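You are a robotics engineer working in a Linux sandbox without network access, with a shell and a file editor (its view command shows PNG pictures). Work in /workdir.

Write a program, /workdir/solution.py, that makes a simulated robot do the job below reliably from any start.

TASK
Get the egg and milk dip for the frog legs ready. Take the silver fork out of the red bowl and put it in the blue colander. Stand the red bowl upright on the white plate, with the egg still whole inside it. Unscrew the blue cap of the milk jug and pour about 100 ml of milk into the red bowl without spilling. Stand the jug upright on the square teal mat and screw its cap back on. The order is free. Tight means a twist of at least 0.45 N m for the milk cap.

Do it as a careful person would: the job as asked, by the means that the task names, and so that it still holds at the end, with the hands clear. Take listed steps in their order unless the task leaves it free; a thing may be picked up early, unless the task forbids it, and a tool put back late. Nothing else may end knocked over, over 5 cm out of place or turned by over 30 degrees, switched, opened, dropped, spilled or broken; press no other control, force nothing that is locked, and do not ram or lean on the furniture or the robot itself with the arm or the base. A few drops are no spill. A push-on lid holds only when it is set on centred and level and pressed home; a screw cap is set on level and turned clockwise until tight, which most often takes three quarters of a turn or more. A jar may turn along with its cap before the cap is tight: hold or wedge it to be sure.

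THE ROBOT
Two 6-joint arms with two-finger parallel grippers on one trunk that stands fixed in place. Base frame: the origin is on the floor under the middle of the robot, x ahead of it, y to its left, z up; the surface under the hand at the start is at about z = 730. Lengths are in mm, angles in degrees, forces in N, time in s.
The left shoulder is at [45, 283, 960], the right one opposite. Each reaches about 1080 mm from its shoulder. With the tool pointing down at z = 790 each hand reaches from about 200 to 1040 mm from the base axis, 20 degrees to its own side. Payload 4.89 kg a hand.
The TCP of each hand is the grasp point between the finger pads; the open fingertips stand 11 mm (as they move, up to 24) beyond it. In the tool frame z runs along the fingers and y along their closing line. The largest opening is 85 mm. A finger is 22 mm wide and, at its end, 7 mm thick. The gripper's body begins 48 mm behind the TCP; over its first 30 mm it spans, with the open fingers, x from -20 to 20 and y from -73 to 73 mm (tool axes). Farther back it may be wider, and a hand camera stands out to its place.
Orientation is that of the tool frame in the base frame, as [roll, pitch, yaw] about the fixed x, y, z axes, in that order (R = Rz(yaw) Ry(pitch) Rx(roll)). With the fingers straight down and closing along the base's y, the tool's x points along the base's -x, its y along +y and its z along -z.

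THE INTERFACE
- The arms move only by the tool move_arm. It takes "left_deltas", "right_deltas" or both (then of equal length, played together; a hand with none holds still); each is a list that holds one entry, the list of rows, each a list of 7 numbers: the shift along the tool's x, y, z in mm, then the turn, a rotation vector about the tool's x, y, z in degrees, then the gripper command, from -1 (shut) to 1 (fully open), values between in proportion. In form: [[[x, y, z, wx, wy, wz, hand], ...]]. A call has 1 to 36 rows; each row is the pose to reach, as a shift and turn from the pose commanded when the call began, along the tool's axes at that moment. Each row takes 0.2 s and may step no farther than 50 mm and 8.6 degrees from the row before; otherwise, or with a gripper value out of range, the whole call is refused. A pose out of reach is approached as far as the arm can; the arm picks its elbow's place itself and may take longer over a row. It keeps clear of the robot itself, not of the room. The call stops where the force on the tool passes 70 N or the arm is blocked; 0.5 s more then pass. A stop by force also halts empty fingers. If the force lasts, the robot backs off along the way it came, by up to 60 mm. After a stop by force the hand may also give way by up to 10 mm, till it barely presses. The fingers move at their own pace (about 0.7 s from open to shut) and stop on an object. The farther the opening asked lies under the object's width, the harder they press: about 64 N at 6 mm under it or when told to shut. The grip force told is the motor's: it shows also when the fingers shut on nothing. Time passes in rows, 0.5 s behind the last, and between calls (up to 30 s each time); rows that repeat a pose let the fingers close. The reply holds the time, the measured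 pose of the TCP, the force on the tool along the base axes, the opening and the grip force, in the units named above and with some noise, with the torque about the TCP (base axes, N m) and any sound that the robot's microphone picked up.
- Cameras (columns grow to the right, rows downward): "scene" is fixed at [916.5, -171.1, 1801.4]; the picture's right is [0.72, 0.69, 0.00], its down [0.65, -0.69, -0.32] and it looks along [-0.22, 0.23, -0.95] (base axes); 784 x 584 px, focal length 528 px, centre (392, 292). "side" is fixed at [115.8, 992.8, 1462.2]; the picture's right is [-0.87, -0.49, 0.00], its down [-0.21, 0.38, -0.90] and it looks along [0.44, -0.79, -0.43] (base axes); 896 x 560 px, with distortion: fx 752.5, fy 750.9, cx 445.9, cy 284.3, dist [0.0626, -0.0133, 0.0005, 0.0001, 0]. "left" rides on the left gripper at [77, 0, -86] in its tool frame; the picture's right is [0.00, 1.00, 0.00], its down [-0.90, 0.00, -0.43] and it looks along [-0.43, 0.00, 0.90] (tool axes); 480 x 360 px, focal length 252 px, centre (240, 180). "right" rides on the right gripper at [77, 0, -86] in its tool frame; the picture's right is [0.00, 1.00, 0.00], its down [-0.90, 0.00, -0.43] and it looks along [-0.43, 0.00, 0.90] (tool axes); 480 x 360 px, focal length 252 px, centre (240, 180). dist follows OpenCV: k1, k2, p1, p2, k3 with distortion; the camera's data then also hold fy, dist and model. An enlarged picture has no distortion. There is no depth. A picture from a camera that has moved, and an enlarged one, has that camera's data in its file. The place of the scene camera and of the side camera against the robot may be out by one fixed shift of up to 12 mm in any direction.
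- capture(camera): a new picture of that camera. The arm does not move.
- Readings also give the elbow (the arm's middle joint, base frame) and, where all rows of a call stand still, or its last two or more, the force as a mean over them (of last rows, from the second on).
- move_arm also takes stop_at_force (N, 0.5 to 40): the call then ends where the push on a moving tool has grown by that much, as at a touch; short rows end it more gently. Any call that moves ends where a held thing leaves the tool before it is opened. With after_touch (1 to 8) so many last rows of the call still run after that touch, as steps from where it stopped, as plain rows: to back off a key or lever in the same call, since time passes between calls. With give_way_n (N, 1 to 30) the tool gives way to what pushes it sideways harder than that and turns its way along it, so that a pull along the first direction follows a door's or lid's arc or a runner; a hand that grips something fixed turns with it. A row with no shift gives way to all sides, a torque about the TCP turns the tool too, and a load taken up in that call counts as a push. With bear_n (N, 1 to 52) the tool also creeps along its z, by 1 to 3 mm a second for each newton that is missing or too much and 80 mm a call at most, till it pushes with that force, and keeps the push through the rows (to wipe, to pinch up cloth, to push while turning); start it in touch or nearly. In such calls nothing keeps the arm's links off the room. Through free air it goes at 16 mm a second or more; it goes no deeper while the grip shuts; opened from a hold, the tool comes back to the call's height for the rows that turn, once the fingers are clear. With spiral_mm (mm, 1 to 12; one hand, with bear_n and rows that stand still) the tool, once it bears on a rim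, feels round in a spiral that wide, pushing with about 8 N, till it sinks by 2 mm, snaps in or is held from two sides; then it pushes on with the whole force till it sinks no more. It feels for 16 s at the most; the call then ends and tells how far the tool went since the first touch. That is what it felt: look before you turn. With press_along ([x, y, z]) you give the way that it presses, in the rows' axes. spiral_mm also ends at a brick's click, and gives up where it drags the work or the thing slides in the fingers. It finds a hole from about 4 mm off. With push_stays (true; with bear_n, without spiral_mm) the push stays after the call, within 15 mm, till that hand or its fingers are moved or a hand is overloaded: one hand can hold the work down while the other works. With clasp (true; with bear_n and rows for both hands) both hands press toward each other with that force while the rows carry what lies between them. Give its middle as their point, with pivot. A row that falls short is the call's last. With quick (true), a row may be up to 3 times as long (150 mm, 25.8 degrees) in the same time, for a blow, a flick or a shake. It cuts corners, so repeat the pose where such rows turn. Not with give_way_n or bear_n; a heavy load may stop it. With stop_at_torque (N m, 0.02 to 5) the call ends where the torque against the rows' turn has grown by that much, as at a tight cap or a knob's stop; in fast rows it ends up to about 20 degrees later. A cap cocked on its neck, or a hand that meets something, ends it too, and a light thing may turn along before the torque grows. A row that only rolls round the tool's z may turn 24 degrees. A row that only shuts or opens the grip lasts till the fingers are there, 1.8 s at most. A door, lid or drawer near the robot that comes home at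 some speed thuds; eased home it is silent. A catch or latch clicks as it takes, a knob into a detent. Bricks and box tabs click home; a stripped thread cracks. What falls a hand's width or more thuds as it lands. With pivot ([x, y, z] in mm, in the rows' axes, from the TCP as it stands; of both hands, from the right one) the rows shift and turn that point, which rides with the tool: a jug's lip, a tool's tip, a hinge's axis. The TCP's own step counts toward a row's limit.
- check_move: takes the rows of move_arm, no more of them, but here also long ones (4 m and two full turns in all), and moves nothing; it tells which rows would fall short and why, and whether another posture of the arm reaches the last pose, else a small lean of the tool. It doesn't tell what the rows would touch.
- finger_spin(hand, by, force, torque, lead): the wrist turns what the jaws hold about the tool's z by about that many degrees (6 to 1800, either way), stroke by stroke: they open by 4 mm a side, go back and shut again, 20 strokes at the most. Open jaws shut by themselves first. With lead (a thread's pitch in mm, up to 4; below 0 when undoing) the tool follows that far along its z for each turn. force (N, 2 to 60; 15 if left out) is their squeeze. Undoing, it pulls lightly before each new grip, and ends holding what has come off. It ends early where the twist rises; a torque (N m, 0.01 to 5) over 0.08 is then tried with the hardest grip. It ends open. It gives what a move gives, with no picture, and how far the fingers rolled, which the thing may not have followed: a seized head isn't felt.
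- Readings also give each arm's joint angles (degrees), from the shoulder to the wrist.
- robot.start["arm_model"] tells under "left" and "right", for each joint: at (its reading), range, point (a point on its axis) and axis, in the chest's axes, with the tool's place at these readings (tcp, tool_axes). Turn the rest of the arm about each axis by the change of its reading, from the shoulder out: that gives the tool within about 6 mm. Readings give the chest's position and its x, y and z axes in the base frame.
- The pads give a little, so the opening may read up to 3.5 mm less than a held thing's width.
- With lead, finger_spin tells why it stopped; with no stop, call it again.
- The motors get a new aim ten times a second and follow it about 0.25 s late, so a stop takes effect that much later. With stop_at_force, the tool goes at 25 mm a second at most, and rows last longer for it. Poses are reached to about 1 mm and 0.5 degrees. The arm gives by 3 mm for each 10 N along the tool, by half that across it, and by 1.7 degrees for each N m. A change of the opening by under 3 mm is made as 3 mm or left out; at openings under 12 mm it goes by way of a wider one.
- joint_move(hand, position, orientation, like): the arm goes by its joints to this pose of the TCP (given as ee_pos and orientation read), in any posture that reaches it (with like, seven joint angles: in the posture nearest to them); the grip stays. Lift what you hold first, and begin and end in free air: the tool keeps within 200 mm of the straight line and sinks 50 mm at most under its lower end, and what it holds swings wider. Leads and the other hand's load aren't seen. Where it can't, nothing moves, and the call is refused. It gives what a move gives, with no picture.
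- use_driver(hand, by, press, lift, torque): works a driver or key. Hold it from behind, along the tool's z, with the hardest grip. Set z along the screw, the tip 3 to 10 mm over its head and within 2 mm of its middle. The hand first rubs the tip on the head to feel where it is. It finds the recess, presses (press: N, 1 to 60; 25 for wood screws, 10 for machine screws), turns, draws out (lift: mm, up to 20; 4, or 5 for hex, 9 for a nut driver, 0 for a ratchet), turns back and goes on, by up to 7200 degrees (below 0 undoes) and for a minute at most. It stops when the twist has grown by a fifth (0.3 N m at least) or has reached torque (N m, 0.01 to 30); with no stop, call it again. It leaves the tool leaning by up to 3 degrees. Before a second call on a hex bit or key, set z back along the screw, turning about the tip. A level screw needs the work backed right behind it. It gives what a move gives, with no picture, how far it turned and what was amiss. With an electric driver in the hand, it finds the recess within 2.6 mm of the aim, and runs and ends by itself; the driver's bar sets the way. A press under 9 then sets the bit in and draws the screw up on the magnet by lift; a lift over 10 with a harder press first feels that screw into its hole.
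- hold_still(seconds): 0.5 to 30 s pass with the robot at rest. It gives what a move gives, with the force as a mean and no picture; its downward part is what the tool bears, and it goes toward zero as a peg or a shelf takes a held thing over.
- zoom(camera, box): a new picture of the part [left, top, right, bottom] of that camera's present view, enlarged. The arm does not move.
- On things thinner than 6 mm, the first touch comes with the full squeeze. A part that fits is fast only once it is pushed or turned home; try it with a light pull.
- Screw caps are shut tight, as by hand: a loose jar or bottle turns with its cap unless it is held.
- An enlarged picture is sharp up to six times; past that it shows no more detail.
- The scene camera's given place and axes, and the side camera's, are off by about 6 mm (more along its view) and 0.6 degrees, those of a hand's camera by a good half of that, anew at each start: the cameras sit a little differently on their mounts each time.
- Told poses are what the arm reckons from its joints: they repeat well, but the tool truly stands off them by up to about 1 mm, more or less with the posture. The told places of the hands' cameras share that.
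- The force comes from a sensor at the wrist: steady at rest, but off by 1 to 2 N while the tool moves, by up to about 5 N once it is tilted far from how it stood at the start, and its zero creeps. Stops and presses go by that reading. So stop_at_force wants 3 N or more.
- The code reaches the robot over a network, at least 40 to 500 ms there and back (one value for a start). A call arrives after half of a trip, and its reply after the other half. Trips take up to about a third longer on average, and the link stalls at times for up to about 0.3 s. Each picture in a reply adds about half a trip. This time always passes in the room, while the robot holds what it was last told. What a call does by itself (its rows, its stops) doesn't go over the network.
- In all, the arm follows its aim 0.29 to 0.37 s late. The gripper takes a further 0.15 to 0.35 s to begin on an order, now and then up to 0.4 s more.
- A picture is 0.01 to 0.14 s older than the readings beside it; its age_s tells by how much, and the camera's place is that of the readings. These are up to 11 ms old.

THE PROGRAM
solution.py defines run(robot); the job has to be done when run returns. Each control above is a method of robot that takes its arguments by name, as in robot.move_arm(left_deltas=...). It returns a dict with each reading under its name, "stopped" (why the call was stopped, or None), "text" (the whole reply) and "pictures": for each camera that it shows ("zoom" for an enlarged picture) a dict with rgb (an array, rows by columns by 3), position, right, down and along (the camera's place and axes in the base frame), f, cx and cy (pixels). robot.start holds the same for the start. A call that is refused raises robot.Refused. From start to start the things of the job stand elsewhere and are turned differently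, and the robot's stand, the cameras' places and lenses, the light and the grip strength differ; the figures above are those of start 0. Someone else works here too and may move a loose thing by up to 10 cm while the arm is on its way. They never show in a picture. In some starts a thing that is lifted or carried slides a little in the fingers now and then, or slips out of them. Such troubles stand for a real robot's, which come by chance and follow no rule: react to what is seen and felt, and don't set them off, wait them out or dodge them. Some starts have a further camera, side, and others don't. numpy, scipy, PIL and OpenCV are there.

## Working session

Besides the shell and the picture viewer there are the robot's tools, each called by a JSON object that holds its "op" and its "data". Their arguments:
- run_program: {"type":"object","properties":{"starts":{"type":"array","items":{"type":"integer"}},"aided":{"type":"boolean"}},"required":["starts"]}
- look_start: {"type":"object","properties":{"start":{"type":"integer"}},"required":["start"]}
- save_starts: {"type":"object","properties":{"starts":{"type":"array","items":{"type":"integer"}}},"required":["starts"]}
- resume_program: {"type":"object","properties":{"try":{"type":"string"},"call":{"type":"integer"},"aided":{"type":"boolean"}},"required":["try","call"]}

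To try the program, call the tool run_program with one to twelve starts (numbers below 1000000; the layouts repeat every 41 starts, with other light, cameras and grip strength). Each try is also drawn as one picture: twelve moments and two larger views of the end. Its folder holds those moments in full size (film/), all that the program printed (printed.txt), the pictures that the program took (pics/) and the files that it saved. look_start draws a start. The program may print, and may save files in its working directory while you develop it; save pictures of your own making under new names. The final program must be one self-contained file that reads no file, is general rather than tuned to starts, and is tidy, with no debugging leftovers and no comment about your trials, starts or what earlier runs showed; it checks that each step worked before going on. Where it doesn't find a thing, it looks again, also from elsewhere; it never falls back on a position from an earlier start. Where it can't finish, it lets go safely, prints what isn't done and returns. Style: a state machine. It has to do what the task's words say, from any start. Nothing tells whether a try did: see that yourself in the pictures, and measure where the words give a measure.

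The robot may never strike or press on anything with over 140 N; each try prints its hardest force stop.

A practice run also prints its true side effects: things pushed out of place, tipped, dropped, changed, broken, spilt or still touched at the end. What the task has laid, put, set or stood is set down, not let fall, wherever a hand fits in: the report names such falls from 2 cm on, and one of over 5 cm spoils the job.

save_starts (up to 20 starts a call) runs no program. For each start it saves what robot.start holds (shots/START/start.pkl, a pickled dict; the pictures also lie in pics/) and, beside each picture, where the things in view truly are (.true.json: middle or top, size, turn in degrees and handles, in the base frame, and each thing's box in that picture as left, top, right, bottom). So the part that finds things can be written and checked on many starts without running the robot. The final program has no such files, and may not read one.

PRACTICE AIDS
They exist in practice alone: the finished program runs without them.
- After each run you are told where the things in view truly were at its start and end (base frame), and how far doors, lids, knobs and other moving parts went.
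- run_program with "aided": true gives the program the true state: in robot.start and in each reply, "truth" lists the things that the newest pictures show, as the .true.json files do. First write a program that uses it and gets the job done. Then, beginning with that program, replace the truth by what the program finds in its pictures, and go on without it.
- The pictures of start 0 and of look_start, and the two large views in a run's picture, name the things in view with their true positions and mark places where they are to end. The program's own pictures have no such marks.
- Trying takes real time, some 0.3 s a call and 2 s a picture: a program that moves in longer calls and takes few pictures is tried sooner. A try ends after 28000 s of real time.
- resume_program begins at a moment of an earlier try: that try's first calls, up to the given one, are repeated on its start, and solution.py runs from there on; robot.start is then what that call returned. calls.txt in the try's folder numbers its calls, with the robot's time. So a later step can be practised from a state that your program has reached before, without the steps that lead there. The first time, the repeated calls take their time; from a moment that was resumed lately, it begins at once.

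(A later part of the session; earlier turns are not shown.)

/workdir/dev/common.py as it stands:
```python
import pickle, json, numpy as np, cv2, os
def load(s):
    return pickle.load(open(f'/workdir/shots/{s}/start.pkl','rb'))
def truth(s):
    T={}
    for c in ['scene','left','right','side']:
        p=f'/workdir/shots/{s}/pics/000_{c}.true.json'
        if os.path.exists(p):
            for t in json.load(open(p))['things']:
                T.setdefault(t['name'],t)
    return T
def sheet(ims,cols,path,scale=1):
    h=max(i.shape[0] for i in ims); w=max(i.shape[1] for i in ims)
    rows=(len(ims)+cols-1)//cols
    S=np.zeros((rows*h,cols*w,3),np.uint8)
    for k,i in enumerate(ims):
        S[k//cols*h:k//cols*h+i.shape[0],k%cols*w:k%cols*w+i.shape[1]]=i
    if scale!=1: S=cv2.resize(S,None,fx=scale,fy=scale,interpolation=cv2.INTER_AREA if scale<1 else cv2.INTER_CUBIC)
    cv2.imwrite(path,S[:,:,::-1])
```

View /workdir/v/a.png

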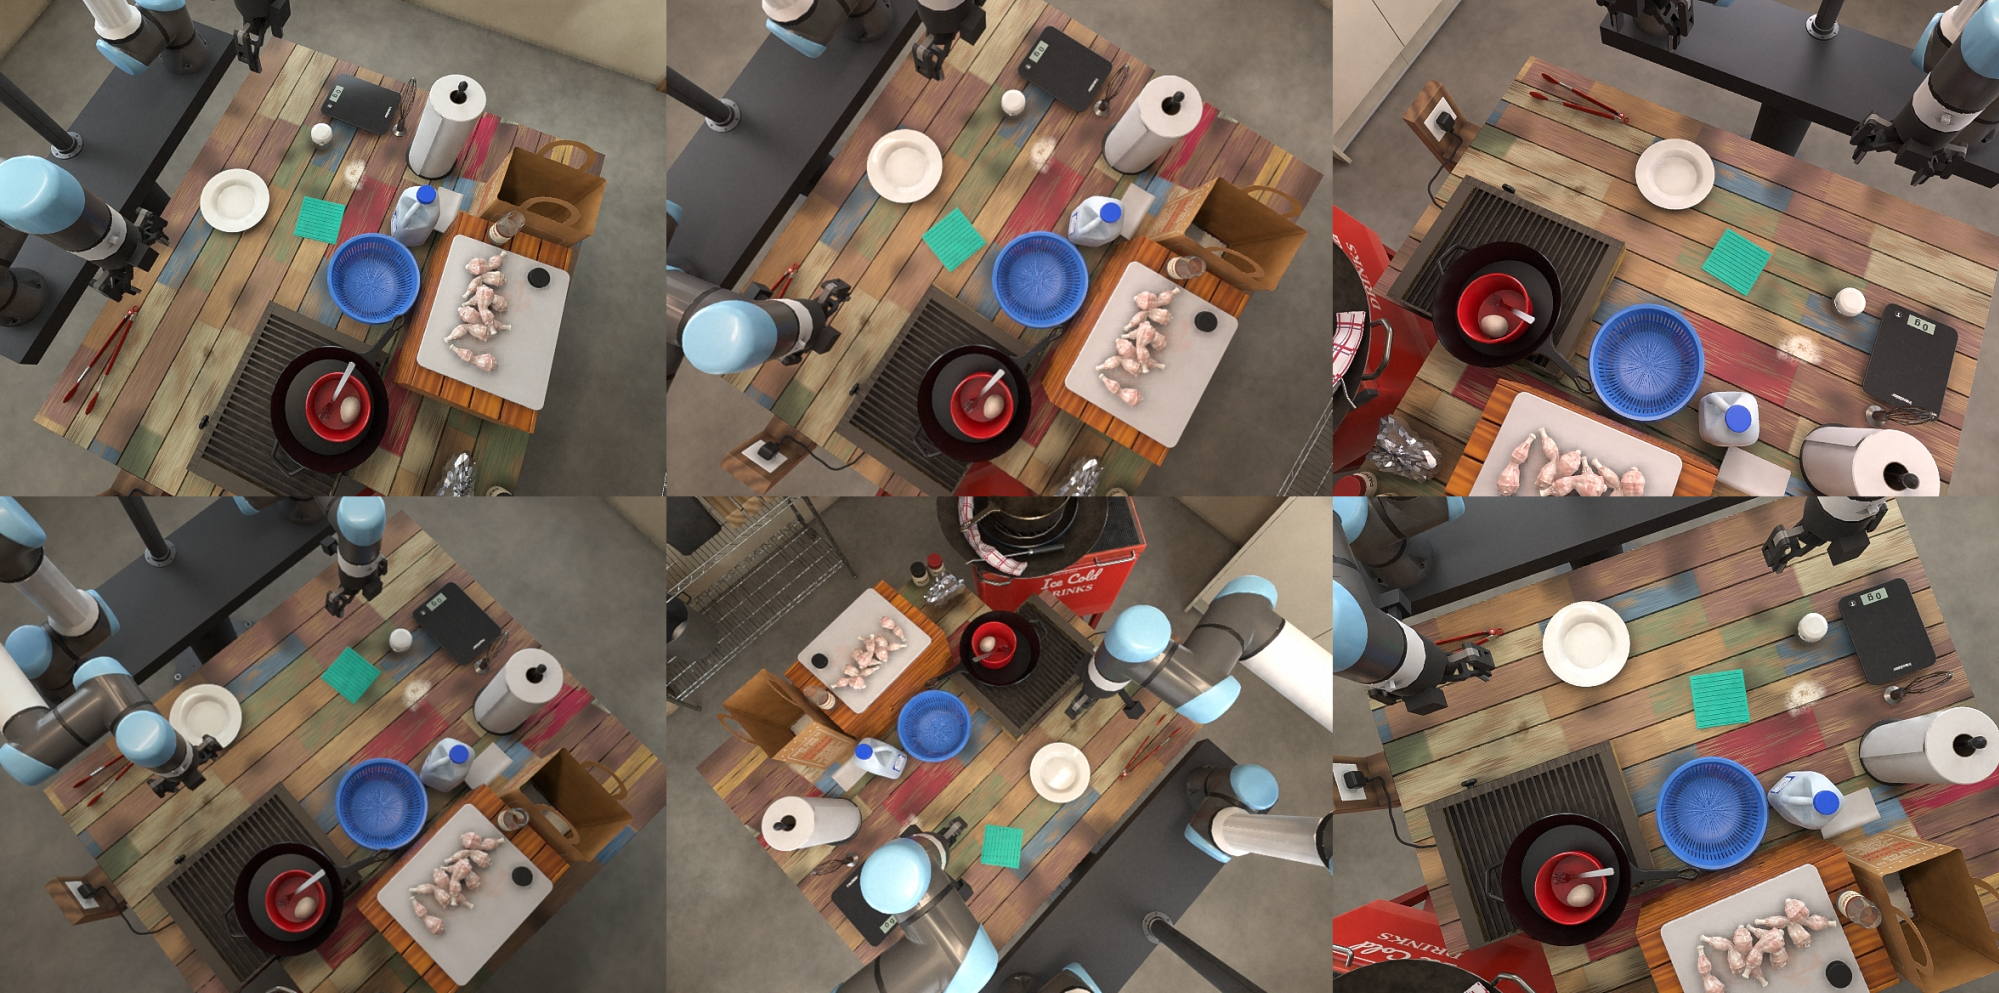

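```bash
cd /workdir/dev; python3 -c "
from common import *
for s in range(60):
    S=load(s);T=truth(s)
    g=lambda n:(np.array(T[n]['centre'][:2]).astype(int).tolist(),int(T[n]['yaw'])) if n in T else None
    print(s,len(S['pictures']),'bowl',g('red bowl'),'jug',g('milk jug'),'pl',g('dinner plate'),'mat',g('silicone trivet'), T['fork']['yaw'] if 'fork' in T else None, T['milk jug']['foot_top_z'][0] if 'milk jug' in T else None)
"
```

```text
0 4 bowl ([857, -220], -90) jug ([856, 282], -66) pl ([461, -262], -167) mat ([578, 98], 120) 85.0 730.0
1 4 bowl ([907, -320], -90) jug ([906, 182], -66) pl ([416, 60], -12) mat ([662, 110], -80) 85.0 730.0
2 4 bowl ([857, -220], -90) jug ([856, 282], -66) pl ([360, 152], -74) mat ([576, 60], -17) 85.0 730.0
3 4 bowl ([957, -370], -90) jug ([956, 132], -66) pl ([466, -193], 53) mat ([611, 33], 171) 85.0 730.0
4 4 bowl ([907, -320], -90) jug ([906, 182], -66) pl ([371, -207], -91) mat ([535, 186], 99) 85.0 730.0
5 4 bowl ([857, -270], -90) jug ([856, 232], -66) pl ([427, -144], -7) mat ([397, 162], 37) 85.0 730.0
6 4 bowl ([857, -270], -90) jug ([856, 232], -66) pl ([368, -95], -93) mat ([588, 153], -12) 85.0 730.0
7 4 bowl ([857, -270], -90) jug ([856, 232], -66) pl ([372, -43], 170) mat ([412, 198], -123) 85.0 730.0
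8 4 bowl ([907, -370], -90) jug ([906, 132], -66) pl ([474, -121], -112) mat ([709, 223], -125) 85.0 730.0
9 4 bowl ([907, -270], -90) jug ([906, 232], -66) pl ([433, -73], 87) mat ([366, 206], -168) 85.0 730.0
10 4 bowl ([857, -170], -90) jug ([856, 332], -66) pl ([439, 30], 87) mat ([608, 228], -76) 85.0 730.0
11 4 bowl ([857, -270], -90) jug ([856, 232], -66) pl ([376, -131], 89) mat ([426, 235], 132) 85.0 730.0
12 4 bowl ([907, -270], -90) jug ([906, 232], -66) pl ([497, 95], -68) mat ([425, 308], -177) 85.0 730.0
13 4 bowl ([907, -270], -90) jug ([906, 232], -66) pl ([369, -60], -3) mat ([511, 136], -37) 85.0 730.0
14 4 bowl ([907, -370], -90) jug ([906, 132], -66) pl ([493, -281], 91) mat ([534, -67], 67) 85.0 730.0
15 4 bowl ([957, -270], -90) jug ([956, 232], -66) pl ([562, -64], 0) mat ([412, 141], 5) 85.0 730.0
16 4 bowl ([857, -270], -90) jug ([856, 232], -66) pl ([474, -348], -2) mat ([373, 155], 98) 85.0 730.0
17 4 bowl ([857, -270], -90) jug ([856, 232], -66) pl ([458, -256], 86) mat ([494, 245], -104) 85.0 730.0
18 4 bowl ([857, -220], -90) jug ([856, 282], -66) pl ([461, -89], 15) mat ([680, 433], -2) 85.0 730.0
19 4 bowl ([857, -270], -90) jug ([856, 232], -66) pl ([543, 78], 7) mat ([402, 285], -173) 85.0 730.0
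20 4 bowl ([857, -220], -90) jug ([856, 282], -66) pl ([328, 0], 84) mat ([513, 274], 139) 85.0 730.0
21 4 bowl ([857, -320], -90) jug ([856, 182], -66) pl ([372, -88], 30) mat ([705, 204], 0) 85.0 730.0
22 4 bowl ([957, -220], -90) jug ([956, 282], -66) pl ([550, -208], -2) mat ([693, 159], 175) 85.0 730.0
23 4 bowl ([857, -370], -90) jug ([856, 132], -66) pl ([465, -248], 170) mat ([424, 9], 99) 85.0 730.0
24 4 bowl ([857, -270], -90) jug ([856, 232], -66) pl ([402, -122], -65) mat ([359, 139], 19) 85.0 730.0
25 4 bowl ([857, -220], -90) jug ([856, 282], -66) pl ([386, -44], -100) mat ([518, 222], 11) 85.0 730.0
26 4 bowl ([857, -370], -90) jug ([856, 132], -66) pl ([463, -226], -107) mat ([593, 50], -36) 85.0 730.0
27 4 bowl ([857, -270], -90) jug ([856, 232], -66) pl ([472, -136], 174) mat ([407, 112], 148) 85.0 730.0
28 4 bowl ([957, -270], -90) jug ([956, 232], -66) pl ([473, -103], -176) mat ([649, 97], 71) 85.0 730.0
29 4 bowl ([907, -320], -90) jug ([906, 182], -66) pl ([461, -125], 149) mat ([491, 210], -176) 85.0 730.0
30 4 bowl ([857, -270], -90) jug ([856, 232], -66) pl ([357, -121], 32) mat ([522, 253], 73) 85.0 730.0
31 4 bowl ([857, -270], -90) jug ([856, 232], -66) pl ([420, -103], -2) mat ([478, 237], 15) 85.0 730.0
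32 4 bowl ([957, -370], -90) jug ([956, 132], -66) pl ([517, -192], 153) mat ([423, 81], -175) 85.0 730.0
33 4 bowl ([857, -270], -90) jug ([856, 232], -66) pl ([433, -5], -3) mat ([683, 275], -173) 85.0 730.0
34 4 bowl ([857, -270], -90) jug ([856, 232], -66) pl ([474, -305], -88) mat ([432, 128], -93) 85.0 730.0
35 4 bowl ([907, -220], -90) jug ([906, 282], -66) pl ([447, 18], 73) mat ([439, 230], 175) 85.0 730.0
36 4 bowl ([957, -370], -90) jug ([956, 132], -66) pl ([569, -243], -170) mat ([605, 19], -105) 85.0 730.0
37 4 bowl ([957, -170], -90) jug ([956, 332], -66) pl ([464, 26], 91) mat ([636, 340], 49) 85.0 730.0
38 4 bowl ([907, -220], -90) jug ([906, 282], -66) pl ([497, -92], 167) mat ([360, 182], 135) 85.0 730.0
39 4 bowl ([857, -270], -90) jug ([856, 232], -66) pl ([364, -51], -66) mat ([633, 339], -75) 85.0 730.0
40 4 bowl ([857, -320], -90) jug ([856, 182], -66) pl ([422, -125], 61) mat ([495, 213], 157) 85.0 730.0
41 4 bowl ([857, -220], -90) jug ([856, 282], -66) pl ([461, -262], -167) mat ([578, 98], 120) 85.0 730.0
42 4 bowl ([907, -320], -90) jug ([906, 182], -66) pl ([416, 60], -12) mat ([662, 110], -80) 85.0 730.0
43 4 bowl ([857, -220], -90) jug ([856, 282], -66) pl ([360, 152], -74) mat ([576, 60], -17) 85.0 730.0
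44 4 bowl ([957, -370], -90) jug ([956, 132], -66) pl ([466, -193], 53) mat ([611, 33], 171) 85.0 730.0
45 4 bowl ([907, -320], -90) jug ([906, 182], -66) pl ([371, -207], -91) mat ([535, 186], 99) 85.0 730.0
46 4 bowl ([857, -270], -90) jug ([856, 232], -66) pl ([427, -144], -7) mat ([397, 162], 37) 85.0 730.0
47 4 bowl ([857, -270], -90) jug ([856, 232], -66) pl ([368, -95], -93) mat ([588, 153], -12) 85.0 730.0
48 4 bowl ([857, -270], -90) jug ([856, 232], -66) pl ([372, -43], 170) mat ([412, 198], -123) 85.0 730.0
49 4 bowl ([907, -370], -90) jug ([906, 132], -66) pl ([474, -121], -112) mat ([709, 223], -125) 85.0 730.0
50 4 bowl ([907, -270], -90) jug ([906, 232], -66) pl ([433, -73], 87) mat ([366, 206], -168) 85.0 730.0
51 4 bowl ([857, -170], -90) jug ([856, 332], -66) pl ([439, 30], 87) mat ([608, 228], -76) 85.0 730.0
52 4 bowl ([857, -270], -90) jug ([856, 232], -66) pl ([376, -131], 89) mat ([426, 235], 132) 85.0 730.0
53 4 bowl ([907, -270], -90) jug ([906, 232], -66) pl ([497, 95], -68) mat ([425, 308], -177) 85.0 730.0
54 4 bowl ([907, -270], -90) jug ([906, 232], -66) pl ([369, -60], -3) mat ([511, 136], -37) 85.0 730.0
55 4 bowl ([907, -370], -90) jug ([906, 132], -66) pl ([493, -281], 92) mat ([534, -67], 67) 85.0 730.0
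56 4 bowl ([957, -270], -90) jug ([956, 232], -66) pl ([562, -64], 0) mat ([412, 141], 4) 85.0 730.0
57 4 bowl ([857, -270], -90) jug ([856, 232], -66) pl ([474, -348], -2) mat ([373, 155], 98) 85.0 730.0
58 4 bowl ([857, -270], -90) jug ([856, 232], -66) pl ([458, -256], 86) mat ([494, 245], -104) 85.0 730.0
59 4 bowl ([857, -220], -90) jug ([856, 282], -66) pl ([461, -89], 15) mat ([680, 433], -2) 85.0 730.0
```

```bash
cd /workdir; cat > solution.py <<'E'
import numpy as np, pickle
from scipy.spatial.transform import Rotation as Rot
def run(robot):
    print([m for m in dir(robot) if not m.startswith('_')])
    print(robot.start.get('truth'))
    r=robot.zoom(camera='side',box=[170,275,330,465]); print(r['text']); print({k:v for k,v in r['pictures']['zoom'].items() if k!='rgb'}, r['pictures']['zoom']['rgb'].shape)
    robot.zoom(camera='scene',box=[480,210,590,320])
    robot.zoom(camera='scene',box=[290,400,410,520])
    robot.zoom(camera='left',box=[200,230,320,355])
    robot.zoom(camera='right',box=[220,210,340,310])
    robot.zoom(camera='side',box=[350,190,470,290])
    r=robot.move_arm(left_deltas=[[[0,0,0,0,0,0,1]]*3]); print(r['text']); print(r.keys(), r['pictures'].keys())
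    r=robot.hold_still(seconds=2); print(r['text']); print({k:v for k,v in r.items() if k not in('text','truth')})
    r=robot.check_move(left_deltas=[[[0,0,100,0,0,0,1],[-900,0,100,0,0,0,1]]]); print(r)
    for i in range(6):
        r=robot.hold_still(seconds=[0.5,1,2,5,10,30][i]); print(r['time'],r['left_ft_force'],r['left_moment'],r['right_ft_force'],r['right_moment'])
E
```

```text
(no output)
```

{"op": "run_program", "data": {"starts": [0], "aided": true}}

```text
start 0: the program ran to its end; ended at 60 s after 15 calls; force stops 0; side effects: none; picture: runs/004_start0/film.png
truly, at the start (base frame, mm): fork middle [844.0, -195.0, 877.0], turned 85.0 degrees; colander middle [820.0, 91.0, 780.0], turned -90.0 degrees; red bowl middle [857.0, -220.0, 861.0], turned -90.0 degrees; dinner plate middle [461.0, -262.0, 742.0], turned -167.0 degrees; milk jug middle [856.0, 282.0, 854.0], turned -66.0 degrees; silicone trivet middle [578.0, 98.0, 732.0], turned 120.0 degrees; milk cap middle [856.0, 282.0, 973.0], turned -66.0 degrees; heat knob middle [585.0, -390.0, 772.0], turned to 0.0 degrees (shut 0.0, open 240.0); dial middle [510.0, 450.0, 778.0], turned to 0.0 degrees (shut 0.0, open 355.0); cast iron skillet middle [857.0, -179.0, 844.0], turned 73.0 degrees
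truly, at the end (base frame, mm): fork middle [844.0, -195.0, 877.0], turned 85.0 degrees; colander middle [820.0, 91.0, 780.0], turned -90.0 degrees; red bowl middle [857.0, -220.0, 861.0], turned -90.0 degrees; dinner plate middle [461.0, -262.0, 742.0], turned -167.0 degrees; milk jug middle [856.0, 282.0, 854.0], turned -66.0 degrees; silicone trivet middle [578.0, 98.0, 732.0], turned 120.0 degrees; milk cap middle [856.0, 282.0, 973.0], turned -66.0 degrees; heat knob middle [585.0, -390.0, 772.0], turned to 0.0 degrees (shut 0.0, open 240.0); dial middle [510.0, 450.0, 778.0], turned to 0.0 degrees (shut 0.0, open 355.0); cast iron skillet middle [857.0, -179.0, 844.0], turned 73.0 degrees
truly, parts that move: heat knob turns from 0 (shut) to 240 (open) degrees: 0 at the start, 0 to 0 on the way, 0 at the end; dial turns from 0 (shut) to 355 (open) degrees: 0 at the start, 0 to 0 on the way, 0 at the end
, 1384.8], 'chest position': [-0.1, -0.3, 960.1], 'chest axes': [[1.0, 0.0, 0.0], [0.0, 1.0, 0.0], [0.0, 0.0, 1.0]], 'pictures': {}}
{'stopped': None, 'text': 'left hand would fall short: row 2 (row 2: joint 3 at its end (1 is at the shoulder); short by 517.0 mm and 0.0 degrees; no clear posture reaches the last pose from here)', 'left hand would fall short': 'row 2 (row 2: joint 3 at its end (1 is at the shoulder); short by 517.0 mm and 0.0 degrees; no clear posture reaches the last pose from here)', 'truth': [{'name': 'fork', 'centre': [844.0, -195.0, 877.0], 'size': [167.0, 22.0, 2.0], 'yaw': 85.0, 'tilt': 34, 'foot_top_z': [829.0, 924.0]}, {'name': 'colander', 'centre': [820.0, 91.0, 780.0], 'size': [234.0, 228.0, 100.0], 'yaw': -90.0, 'tilt': 0, 'foot_top_z': [730.0, 830.0]}, {'name': 'red bowl', 'centre': [857.0, -220.0, 861.0], 'size': [138.0, 135.0, 77.0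], 'yaw': -90.0, 'tilt': 0, 'foot_top_z': [823.0, 900.0]}, {'name': 'dinner plate', 'centre': [461.0, -262.0, 742.0], 'size': [200.0, 197.0, 25.0], 'yaw': -167.0, 'tilt': 0, 'foot_top_z': [730.0, 755.0]}, {'name': 'milk jug', 'centre': [856.0, 282.0, 854.0], 'size': [96.0, 96.0, 248.0], 'yaw': -66.0, 'tilt': 0, 'foot_top_z': [730.0, 978.0]}, {'name': 'silicone trivet', 'centre': [578.0, 98.0, 732.0], 'size': [125.0, 125.0, 4.0], 'yaw': 120.0, 'tilt': 0, 'foot_top_z': [730.0, 734.0]}, {'name': 'milk cap', 'centre': [856.0, 282.0, 973.0], 'size': [43.0, 43.0, 15.0], 'yaw': -66.0, 'tilt': 0, 'foot_top_z': [966.0, 981.0]}, {'name': 'heat knob', 'centre': [585.0, -390.0, 772.0], 'handles': [[581.0, -390.0, 772.0]], 'moves': 'turns', 'axis': [1.0, 0.0, 0.0], 'pivot': [600.0, -390.0, 772.0], 'now': 0.0, 'shut_open': [0.0, 240.0]}, {'name': 'dial', 'centre': [510.0, 450.0, 778.0], 'moves': 'turns', 'axis': [0.0, 0.0, -1.0], 'pivot': [510.0, 450.0, 769.0], 'now': 0.0, 'shut_open': [0.0, 355.0]}, {'name': 'cast iron skillet', 'centre': [857.0, -179.0, 844.0], 'size': [440.0, 262.0, 52.0], 'yaw': 73.0, 'tilt': 0, 'foot_top_z': [818.0, 870.0]}], 'pictures': {}}
8.0 [0.2, -0.1, 0.1] [0.01, 0.03, 0.0] [-0.1, 0.0, 0.0] [-0.01, -0.01, 0.01]
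9.8 [0.1, 0.0, -0.1] [0.0, 0.02, 0.0] [-0.2, 0.0, 0.1] [0.0, -0.03, 0.01]
12.5 [0.2, -0.1, -0.1] [0.02, 0.03, 0.0] [0.0, 0.1, 0.3] [-0.02, -0.01, 0.01]
18.3 [0.3, 0.0, -0.1] [0.0, 0.05, 0.0] [-0.3, -0.4, -0.3] [0.05, -0.04, 0.0]
29.0 [0.3, 0.1, -0.2] [-0.02, 0.05, 0.0] [-0.2, 0.0, -0.2] [0.0, -0.04, 0.0]
59.8 [0.2, 0.0, 0.0] [0.0, 0.04, 0.0] [-0.3, -0.1, -0.2] [0.0, -0.04, 0.0]
```

```bash
cd /workdir/runs/004_start0; ls . pics film; cut -c1-900 printed.txt | grep -v "^\[{'name" | head -70; cat calls.txt
```

```text
.:
calls.txt
film
film.png
pics
printed.txt
solution.py

film:
00_0s.png
01_6s.png
02_6s.png
03_13s.png
04_13s.png
05_18s.png
06_18s.png
07_29s.png
08_29s.png
09_60s.png
10_60s.png
11_60s.png

pics:
000_left.json
000_left.png
000_right.json
000_right.png
000_scene.json
000_scene.png
000_side.json
000_side.png
001_zoom.json
001_zoom.png
002_zoom.json
002_zoom.png
003_zoom.json
003_zoom.png
004_zoom.json
004_zoom.png
005_zoom.json
005_zoom.png
006_zoom.json
006_zoom.png
['Refused', 'start']
2.97 times; it has an f, cx and cy of its own
{'position': array([ 115.8,  992.8, 1462.2]), 'right': array([-0.8727, -0.4882,  0.    ]), 'down': array([-0.2114,  0.378 , -0.9014]), 'along': array([ 0.44  , -0.7866, -0.4331]), 'f': 2237.2, 'cx': 1026.2, 'cy': 27.6, 'age_s': 0.068} (563, 896, 3)
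time: 3.7
left_ee_pos: [508.2, 236.2, 1166.1]
left_orientation: [180.0, 0.0, 180.0]
left_ft_force: [0.2, -0.2, -0.3]
left_mean force: [0.18, -0.03, -0.04]
left_moment: [0.03, 0.03, -0.01]
left_grip_width: 85.1
left_gripper_force: 0.0
left_joint angles: [6.2, -3.4, 0.0, 89.9, 86.5, 90.0, 6.2]
left_elbow: [34.1, 416.0, 1384.2]
right_ee_pos: [567.6, -285.4, 1177.1]
right_orientation: [180.0, 0.1, 179.9]
right_ft_force: [-0.2, 0.1, 0.2]
right_mean force: [-0.17, -0.04, 0.04]
right_moment: [-0.01, -0.04, 0.0]
right_grip_width: 85.1
right_gripper_force: 0.0
right_joint angles: [0.1, 2.3, 0.0, 82.7, 85.1, 90.0, 0.1]
right_elbow: [77.0, -413.0, 1384.8]
left joints allow a turn about the tool's z of: [180.0, -160.0]
chest position: [-0.1, -0.3, 960.1]
chest axes: [[1.0, 0.0, 0.0], [0.0, 1.0, 0.0], [0.0, 0.0, 1.0]]
dict_keys(['stopped', 'text', 'time', 'left_ee_pos', 'left_orientation', 'left_ft_force', 'left_mean force', 'left_moment', 'left_grip_width', 'left_gripper_force', 'left_joint angles', 'left_elbow', 'right_ee_pos', 'right_orientation', 'right_ft_force', 'right_mean force', 'right_moment', 'right_grip_width', 'right_gripper_force', 'right_joint angles', 'right_elbow', "left joints allow a turn about the tool's z of", 'chest position', 'chest axes', 'truth', 'pictures']) dict_keys([])
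time: 6.5
left_ee_pos: [508.2, 236.2, 1166.1]
left_orientation: [180.0, 0.0, 180.0]
left_ft_force: [0.3, 0.1, 0.1]
left_mean force: [0.2, -0.03, -0.04]
left_moment: [-0.01, 0.04, 0.0]
left_grip_width: 85.1
left_gripper_force: 0.0
left_joint angles: [6.2, -3.4, 0.0, 89.9, 86.5, 90.0, 6.2]
left_elbow: [34.1, 416.0, 1384.2]
right_ee_pos: [567.6, -285.4, 1177.1]
right_orientation: [180.0, 0.1, 179.9]
right_ft_force: [-0.1, 0.1, -0.1]
right_mean force: [-0.16, -0.04, -0.01]
right_moment: [-0.02, -0.02, 0.01]
right_grip_width: 85.1
right_gripper_force: 0.0
right_joint angles: [0.1, 2.3, 0.0, 82.7, 85.1, 90.0, 0.1]
right_elbow: [77.0, -413.0, 1384.8]
chest position: [-0.1, -0.3, 960.1]
chest axes: [[1.0, 0.0, 0.0], [0.0, 1.0, 0.0], [0.0, 0.0, 1.0]]
{'stopped': None, 'time': 6.5, 'left_ee_pos': [508.2, 236.2, 1166.1], 'left_orientation': [180.0, 0.0, 180.0], 'left_ft_force': [0.3, 0.1, 0.1], 'left_mean force': [0.2, -0.03, -0.04], 'left_moment': [-0.01, 0.04, 0.0], 'left_grip_width': 85.1, 'left_gripper_force': 0.0, 'left_joint angles': [6.2, -3.4, 0.0, 89.9, 86.5, 90.0, 6.2], 'left_elbow': [34.1, 416.0, 1384.2], 'right_ee_pos': [567.6, -285.4, 1177.1], 'right_orientation': [180.0, 0.1, 179.9], 'right_ft_force': [-0.1, 0.1, -0.1], 'right_mean force': [-0.16, -0.04, -0.01], 'right_moment': [-0.02, -0.02, 0.01], 'right_grip_width': 85.1, 'right_gripper_force': 0.0, 'right_joint angles': [0.1, 2.3, 0.0, 82.7, 85.1, 90.0, 0.1], 'right_elbow': [77.0, -413.0, 1384.8], 'chest position': [-0.1, -0.3, 960.1], 'chest axes': [[1.0, 0.0, 0.0], [0.0, 1.0, 0.0], [0.0, 0.0, 1.0]], 'pictures': {}}
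{'stopped': None, 'text': 'left hand would fall short: row 2 (row 2: joint 3 at its end (1 is at the shoulder); short by 517.0 mm and 0.0 degrees; no clear posture reaches the last pose from here)', 'left hand would fall short': 'row 2 (row 2: joint 3 at its end (1 is at the shoulder); short by 517.0 mm and 0.0 degrees; no clear posture reaches the last pose from here)', 'truth': [{'name': 'fork', 'centre': [844.0, -195.0, 877.0], 'size': [167.0, 22.0, 2.0], 'yaw': 85.0, 'tilt': 34, 'foot_top_z': [829.0, 924.0]}, {'name': 'colander', 'centre': [820.0, 91.0, 780.0], 'size': [234.0, 228.0, 100.0], 'yaw': -90.0, 'tilt': 0, 'foot_top_z': [730.0, 830.0]}, {'name': 'red bowl', 'centre': [857.0, -220.0, 861.0], 'size': [138.0, 135.0, 77.0], 'yaw': -90.0, 'tilt': 0, 'foot_top_z': [823.0, 900.0]}, {'name': 'dinner plate', 'centre': [461.0, -262.0, 742.0], 'size': [200.0, 197.0, 25.0], 'yaw': -167
8.0 [0.2, -0.1, 0.1] [0.01, 0.03, 0.0] [-0.1, 0.0, 0.0] [-0.01, -0.01, 0.01]
9.8 [0.1, 0.0, -0.1] [0.0, 0.02, 0.0] [-0.2, 0.0, 0.1] [0.0, -0.03, 0.01]
12.5 [0.2, -0.1, -0.1] [0.02, 0.03, 0.0] [0.0, 0.1, 0.3] [-0.02, -0.01, 0.01]
18.3 [0.3, 0.0, -0.1] [0.0, 0.05, 0.0] [-0.3, -0.4, -0.3] [0.05, -0.04, 0.0]
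29.0 [0.3, 0.1, -0.2] [-0.02, 0.05, 0.0] [-0.2, 0.0, -0.2] [0.0, -0.04, 0.0]
59.8 [0.2, 0.0, 0.0] [0.0, 0.04, 0.0] [-0.3, -0.1, -0.2] [0.0, -0.04, 0.0]
1 0.2 s zoom
2 0.6 s zoom
3 1.0 s zoom
4 1.4 s zoom
5 1.7 s zoom
6 2.1 s zoom
7 3.7 s move_arm
8 6.5 s hold_still
9 6.8 s check_move
10 8.0 s hold_still
11 9.8 s hold_still
12 12.5 s hold_still
13 18.3 s hold_still
14 29.0 s hold_still
15 59.8 s hold_still
```

```bash
cd /workdir/dev; cat > sh.py <<'E'
import sys,glob
from common import *
# usage: sh.py out cols scale files...
out,cols,scale=sys.argv[1],int(sys.argv[2]),float(sys.argv[3])
ims=[]
for f in sys.argv[4:]:
    i=cv2.imread(f)[:,:,::-1].copy()
    cv2.putText(i,os.path.basename(f)[:-4],(4,int(14/min(scale,1))),0,0.45/min(scale,1),(255,255,0),max(1,int(1/scale)))
    ims.append(i)
sheet(ims,cols,'/workdir/v/'+out+'.png',scale)
E
python3 sh.py a 3 0.7 ../runs/004_start0/pics/00?_zoom.png
```

```text
(no output)
```

View /workdir/v/a.png

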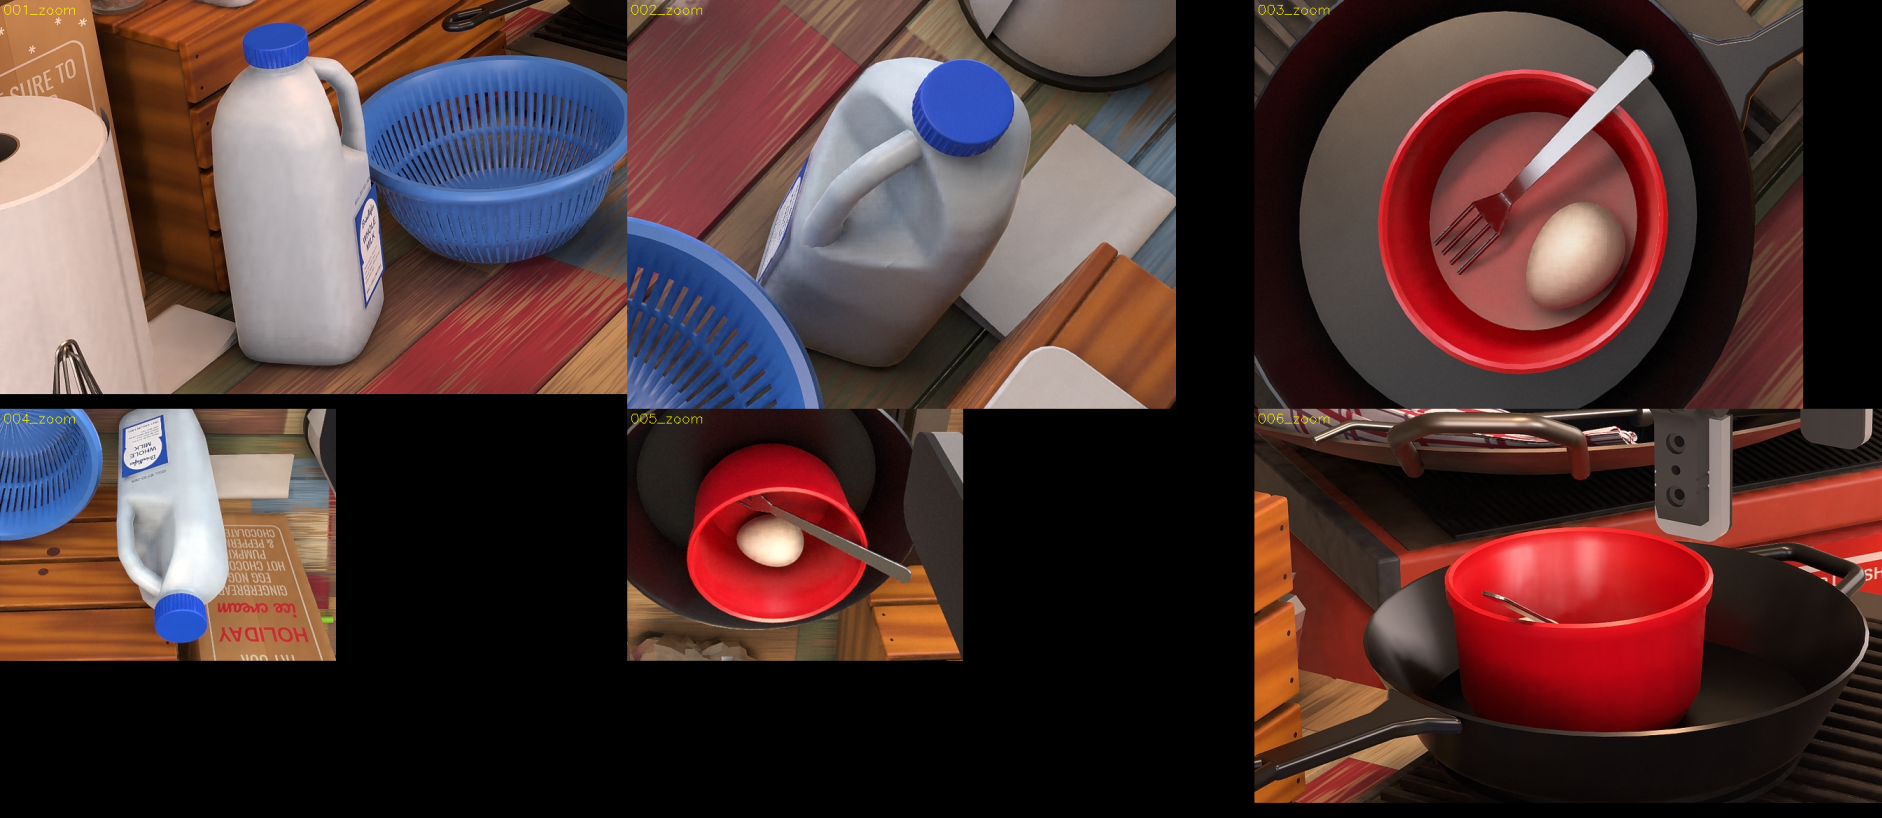

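```bash
cd /workdir/dev; cat > lib0.py <<'E'
import math, pickle
import numpy as np, cv2
from scipy.spatial.transform import Rotation as Rot
UP=np.array([0,0,1.0])
def unit(v):
    v=np.asarray(v,float); return v/np.linalg.norm(v)
def heading(deg): return np.array([math.cos(math.radians(deg)),math.sin(math.radians(deg)),0.0])
def turn(axis,deg): return Rot.from_rotvec(unit(axis)*math.radians(deg)).as_matrix()
DOWN=np.diag([-1.0,1,-1])
def tool(yaw,pitch=90.0,roll=0.0):
    """fingers point along heading yaw, pitch degrees below level; camera under/behind at roll 0"""
    return turn(UP,yaw)@turn([0,1,0],pitch-90)@DOWN@turn(UP,roll)
SIDE={'left':1,'right':-1}
def ik(hand,p,R):
    s=SIDE[hand]; z=R[:,2]; W=p-242*z-np.array([60,420*s,960.])
    rho=math.hypot(W[0],W[1])
    if rho<140: return None
    psi=math.atan2(W[1],W[0])+s*math.asin(134/rho)
    u=np.array([math.cos(psi),math.sin(psi),0]); v=np.array([-u[1],u[0],0])
    d=math.asin(np.clip(s*z@v,-1,1)); a=math.atan2(-z@u,-z[2])
    d5=math.cos(a)*u-math.sin(a)*UP
    w1=W-100*d5; x,h=w1@u,w1[2]; L=math.hypot(x,h)
    c=(L*L-425**2-392**2)/(2*425*392)
    if abs(c)>1: return None
    q3=math.acos(c); q2=math.atan2(x,h)-math.atan2(392*math.sin(q3),425+392*math.cos(q3))
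    q6=-s*math.atan2(R[:,0]@np.cross(z,-d5),R[:,0]@-d5)
    return np.degrees([-s*psi,q2,q3,q2+q3-a,math.pi/2+d,q6])
class Bot:
    def __init__(s,robot):
        s.r=robot; s.now=dict(robot.start); s.grip={'left':1.0,'right':1.0}
    def call(s,name,**k):
        r=getattr(s.r,name)(**k)
        if 'time' in r: s.now=r
        return r
    def pose(s,h):
        return np.array(s.now[h+'_ee_pos'],float),Rot.from_euler('xyz',s.now[h+'_orientation'],degrees=True).as_matrix()
    def force(s,h): return np.array(s.now.get(h+'_mean force',s.now[h+'_ft_force']))
    def rows(s,h,poses):
        p0,R0=s.pose(h)
        return [[*map(float,R0.T@(p-p0)),*map(float,Rot.from_matrix(R0.T@R).as_rotvec(degrees=True)),s.grip[h]] for p,R in poses]
    def line(s,a,b,step=40,ang=7,ease=True):
        (p0,R0),(p1,R1)=a,b
        w=Rot.from_matrix(R0.T@R1).as_rotvec()
        k=1.5 if ease else 1
        n=max(1,int(math.ceil(k*max(np.linalg.norm(p1-p0)/step,np.degrees(np.linalg.norm(w))/ang))))
        t=np.arange(1,n+1)/n
        if ease: t=t*t*(3-2*t)
        return [(p0+(p1-p0)*x,R0@Rot.from_rotvec(w*x).as_matrix()) for x in t]
    def follow(s,h,poses,**k):
        r=None
        for i in range(0,len(poses),36):
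            r=s.call('move_arm',**{h+'_deltas':[s.rows(h,poses[i:i+36])]},**k)
            if r['stopped']: print('STOP',h,r['stopped']); break
        return r
    def go(s,h,p=None,R=None,step=40,ang=7,ease=True,**k):
        a=s.pose(h); b=(a[0] if p is None else np.array(p,float),a[1] if R is None else R)
        return s.follow(h,s.line(a,b,step,ang,ease),**k)
    def setgrip(s,h,w,n=1):
        s.grip[h]=float(np.clip(w/42.5-1,-1,1))
        return s.call('move_arm',**{h+'_deltas':[[[0,0,0,0,0,0,s.grip[h]]]*n]})
    def show(s,h,tag=''):
        n=s.now; print(tag,'t',n['time'],h,n[h+'_ee_pos'],n[h+'_orientation'],'F',s.force(h),'M',n[h+'_moment'],'w',n[h+'_grip_width'],n[h+'_gripper_force'],'q',n[h+'_joint angles'],n['stopped'] or '',n.get('sound',''))
    def look(s,cam): return s.call('capture',camera=cam)['pictures'][cam]
    def zoomat(s,cam,pt,half):
        pic=s.look(cam) if cam in('left','right') else s.r.start['pictures'][cam]
        u,v=project(pic,pt); H,W=pic['rgb'].shape[:2]; d=(np.array(pt)-pic['position'])@pic['along']; r=pic['f']*half/d
        box=[int(max(0,u-r*W/H)),int(max(0,v-r)),int(min(W,u+r*W/H)),int(min(H,v+r))]
        return s.call('zoom',camera=cam,box=box)['pictures']['zoom']
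def project(pic,P):
    d=np.asarray(P,float)-pic['position']; z=d@pic['along']
    return np.stack([pic['cx']+pic['f']*(d@pic['right'])/z,pic['cy']+pic['f']*(d@pic['down'])/z],-1)
CAM_P=np.array([77,0,-86.]); CAM_A=unit([-0.43,0,0.903])
def cam_pose(target,yaw,pitch,dist,roll=0):
    """tool pose whose camera looks at target along heading yaw, pitch below level"""
    R=turn(UP,yaw)@turn([0,1,0],pitch-90)@DOWN@turn(UP,roll)@turn([0,1,0],25.46)
    a=R@CAM_A
    return np.array(target,float)-dist*a-R@CAM_P,R
def tr(r,name):
    for t in r.get('truth',[]):
        if t['name']==name: return t
E
cat > t1.py <<'E'
from lib0 import *
from common import load
for st in (0,3,8):
  S=load(st)
  for h in SIDE:
    R=Rot.from_euler('xyz',S[h+'_orientation'],degrees=True).as_matrix()
    print(ik(h,np.array(S[h+'_ee_pos']),R).round(1),S[h+'_joint angles'])
for yaw,pitch,roll in[(-21,15,180),(-21,25,180),(-21,15,0),(0,90,0),(-21,30,0)]:
    p,R=cam_pose([856,282,880],yaw,pitch,330,roll); print(p.round(),(R@CAM_A).round(2),R[:,2].round(2),ik('left',p,R))
for yaw,pitch,roll in[(69,20,180),(69,30,180),(69,45,0),(24,20,180)]:
    p,R=cam_pose([856,282,880],yaw,pitch,330,roll); print(p.round(),(R@CAM_A).round(2),R[:,2].round(2),ik('right',p,R))
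E
python3 t1.py
```

```text
[ 6.3 -3.5 90.  86.5 90.   6.3] [6.2, -3.4, 0.0, 89.9, 86.5, 90.0, 6.2]
[ 0.   2.2 82.7 85.1 90.   0.1] [0.1, 2.3, 0.0, 82.7, 85.1, 90.0, 0.1]
[12.   2.4 83.6 86.  90.  12. ] [12.0, 2.3, 0.0, 83.7, 86.0, 90.0, 12.0]
[ 5.7 -2.7 79.  76.3 90.   5.7] [5.7, -2.6, 0.0, 79.0, 76.3, 90.0, 5.7]
[ 6.1  4.5 84.1 88.6 90.   6.1] [6.1, 4.5, 0.0, 84.2, 88.7, 90.0, 6.1]
[-1.2 -8.9 84.5 75.6 90.  -1.2] [-1.2, -8.9, 0.0, 84.4, 75.6, 90.0, -1.2]
[650. 361. 905.] [ 0.9  -0.35 -0.26] [ 0.92 -0.35  0.18] [ -25.35128866   62.42716349  118.57911901  285.98065354   44.63796075
 -169.22428218]
[658. 358. 943.] [ 0.85 -0.32 -0.42] [ 0.93 -0.36  0.01] [ -24.90594412   50.10638417  126.57230593  267.3397481    44.09596173
 -179.52523424]
[666. 355. 968.] [ 0.9  -0.35 -0.26] [ 0.71 -0.27 -0.65] [-18.08746755  14.23425788 129.0056879  185.54467499  61.33247137
 -27.79483199]
[ 889.  282. 1099.] [ 0.  0. -1.] [-0.43  0.   -0.9 ] None
[ 694.  344. 1018.] [ 0.81 -0.31 -0.5 ] [ 0.53 -0.2  -0.82] [-12.32846817   9.72735231 112.94255432 152.5733806   71.84907276
 -28.44333835]
[778.  79. 924.] [ 0.34  0.88 -0.34] [0.36 0.93 0.1 ] [  12.25471518   74.47637384   59.23237468  233.59657971   33.64908001
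 -171.74382941]
[782.  90. 961.] [ 0.31  0.81 -0.5 ] [ 0.36  0.93 -0.08] [ 13.00406037  63.80609949  68.9259998  214.65108855  34.26963717
 173.30784124]
[ 809.  159. 1058.] [ 0.25  0.66 -0.71] [ 0.12  0.31 -0.94] None
[658. 194. 924.] [ 0.86  0.38 -0.34] [0.91 0.4  0.1 ] [ 41.68911594  68.89214537  73.6483027  238.26965214 107.60622611
 178.26180234]
```

```bash
cd /workdir/dev; cat > e1.py <<'E'
def run(robot):
    b=Bot(robot); J=np.array([856,282,0.])
    pics=[]
    for yaw,pitch,dist,z in[(-21,25,330,880),(-21,8,300,900),(24,12,330,890),(0,12,330,890),(50,25,330,890)]:
        p,R=cam_pose(J+[0,0,z],yaw,pitch,dist); print(ik('left',p,R))
        b.go('left',p,R); b.show('left'); pics.append(b.zoomat('left',J+[0,0,860],150)); pics.append(b.zoomat('left',J+[0,0,925],75))
    pickle.dump(pics,open('jugpics.pkl','wb'))
E
cat lib0.py e1.py > ../solution.py
```

```text
(no output)
```

{"op": "run_program", "data": {"starts": [0]}}

```text
start 0: the program ran to its end; ended at 21 s after 25 calls; force stops 0; side effects: none; picture: runs/005_start0/film.png
truly, at the start (base frame, mm): fork middle [844.0, -195.0, 877.0], turned 85.0 degrees; colander middle [820.0, 91.0, 780.0], turned -90.0 degrees; red bowl middle [857.0, -220.0, 861.0], turned -90.0 degrees; dinner plate middle [461.0, -262.0, 742.0], turned -167.0 degrees; milk jug middle [856.0, 282.0, 854.0], turned -66.0 degrees; silicone trivet middle [578.0, 98.0, 732.0], turned 120.0 degrees; milk cap middle [856.0, 282.0, 973.0], turned -66.0 degrees; heat knob middle [585.0, -390.0, 772.0], turned to 0.0 degrees (shut 0.0, open 240.0); dial middle [510.0, 450.0, 778.0], turned to 0.0 degrees (shut 0.0, open 355.0); cast iron skillet middle [857.0, -179.0, 844.0], turned 73.0 degrees
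truly, at the end (base frame, mm): fork middle [844.0, -195.0, 877.0], turned 85.0 degrees; colander middle [820.0, 91.0, 780.0], turned -90.0 degrees; red bowl middle [857.0, -220.0, 861.0], turned -90.0 degrees; dinner plate middle [461.0, -262.0, 742.0], turned -167.0 degrees; milk jug middle [856.0, 282.0, 854.0], turned -66.0 degrees; silicone trivet middle [578.0, 98.0, 732.0], turned 120.0 degrees; milk cap middle [856.0, 282.0, 973.0], turned -66.0 degrees; frog leg middle [1030.0, 175.0, 976.0]; frog leg middle [1046.0, 143.0, 974.0]; frog leg middle [1053.0, 89.0, 991.0]; cayenne jar middle [1040.0, 260.0, 1005.0], turned -90.0 degrees; frog leg middle [1054.0, 57.0, 974.0]; frog leg middle [1065.0, 102.0, 974.0]; frog leg middle [1051.0, 29.0, 973.0]; cutting board middle [1089.0, 80.0, 959.0], turned -87.0 degrees; wooden crate middle [1085.0, 88.0, 842.0], turned -87.0 degrees
truly, parts that move: heat knob turns from 0 (shut) to 240 (open) degrees: 0 at the start, 0 to 0 on the way, 0 at the end; dial turns from 0 (shut) to 355 (open) degrees: 0 at the start, 0 to 0 on the way, 0 at the end; kitchen scale tare button slides from 0 (shut) to 2 (open) mm: -0 at the start, -0 to -0 on the way, -0 at the end
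[-14.24657684   9.82078137 119.03051821 162.83812058  68.44530523
 -28.58805545]
 t 2.8 left [683.0, 348.2, 1002.2] [179.9, 39.3, 158.9] F [ 0.  -0.7  1.4] M [0.04, 0.1, 0.06] w 85.1 0.1 q [-14.2, 9.8, 0.0, 118.9, 162.5, 68.7, -28.6]  
[-17.85154479  21.46649706 128.62062056 199.76856228  58.44330158
 -23.94685894]
 t 6.1 left [686.1, 347.8, 958.0] [180.0, 56.6, 158.9] F [ 0.6 -0.4  1.5] M [-0.01, 0.18, 0.02] w 85.1 0.0 q [-17.9, 21.6, 0.0, 128.5, 199.8, 58.3, -24.0]  
[ 20.12943982  25.1692602  114.40771685 182.70702702 123.55197393
  30.54061663]
 t 10.4 left [666.2, 197.4, 968.5] [179.9, 52.7, -156.1] F [0.4 0.4 1.4] M [-0.16, 0.14, -0.06] w 85.1 0.1 q [20.2, 25.1, 0.0, 114.4, 182.7, 123.6, 30.4]  
[  0.57743502  17.26857821 130.23582337 200.04299678  90.45835242
   0.35120775]
 t 14.1 left [648.0, 281.8, 966.9] [-179.6, 52.8, -179.7] F [ 0.2 -0.3  1.7] M [-0.06, 0.17, 0.02] w 85.1 0.1 q [0.6, 17.4, 0.0, 130.4, 200.6, 90.3, 0.5]  
[ 23.51747771  32.22539461  79.25849893 124.66586473 127.62247047
  69.00949859]
 t 18.9 left [737.6, 140.4, 1010.9] [179.9, 39.5, -129.9] F [-0.4 -0.3  0.9] M [-0.07, -0.01, -0.04] w 85.1 0.0 q [23.5, 32.4, 0.0, 79.2, 124.5, 127.6, 69.1]
```

```bash
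cd /workdir/dev; ls ../runs/005_start0 ../runs/005_start0/pics | tr '\n' ' '; python3 sh.py a 4 1 ../runs/005_start0/pics/*_zoom.png
```

```text
../runs/005_start0: calls.txt film film.png jugpics.pkl pics printed.txt solution.py  ../runs/005_start0/pics: 000_left.json 000_left.png 000_right.json 000_right.png 000_scene.json 000_scene.png 000_side.json 000_side.png 002_left.json 002_left.png 003_zoom.json 003_zoom.png 004_left.json 004_left.png 005_zoom.json 005_zoom.png 008_left.json 008_left.png 009_zoom.json 009_zoom.png 010_left.json 010_left.png 011_zoom.json 011_zoom.png 013_left.json 013_left.png 014_zoom.json 014_zoom.png 015_left.json 015_left.png 017_zoom.json 017_zoom.png 019_left.json 019_left.png 020_zoom.json 020_zoom.png 021_left.json 021_left.png 022_zoom.json 022_zoom.png 025_left.json 025_left.png 026_zoom.json 026_zoom.png 027_left.json 027_left.png 028_zoom.json 028_zoom.png 
```

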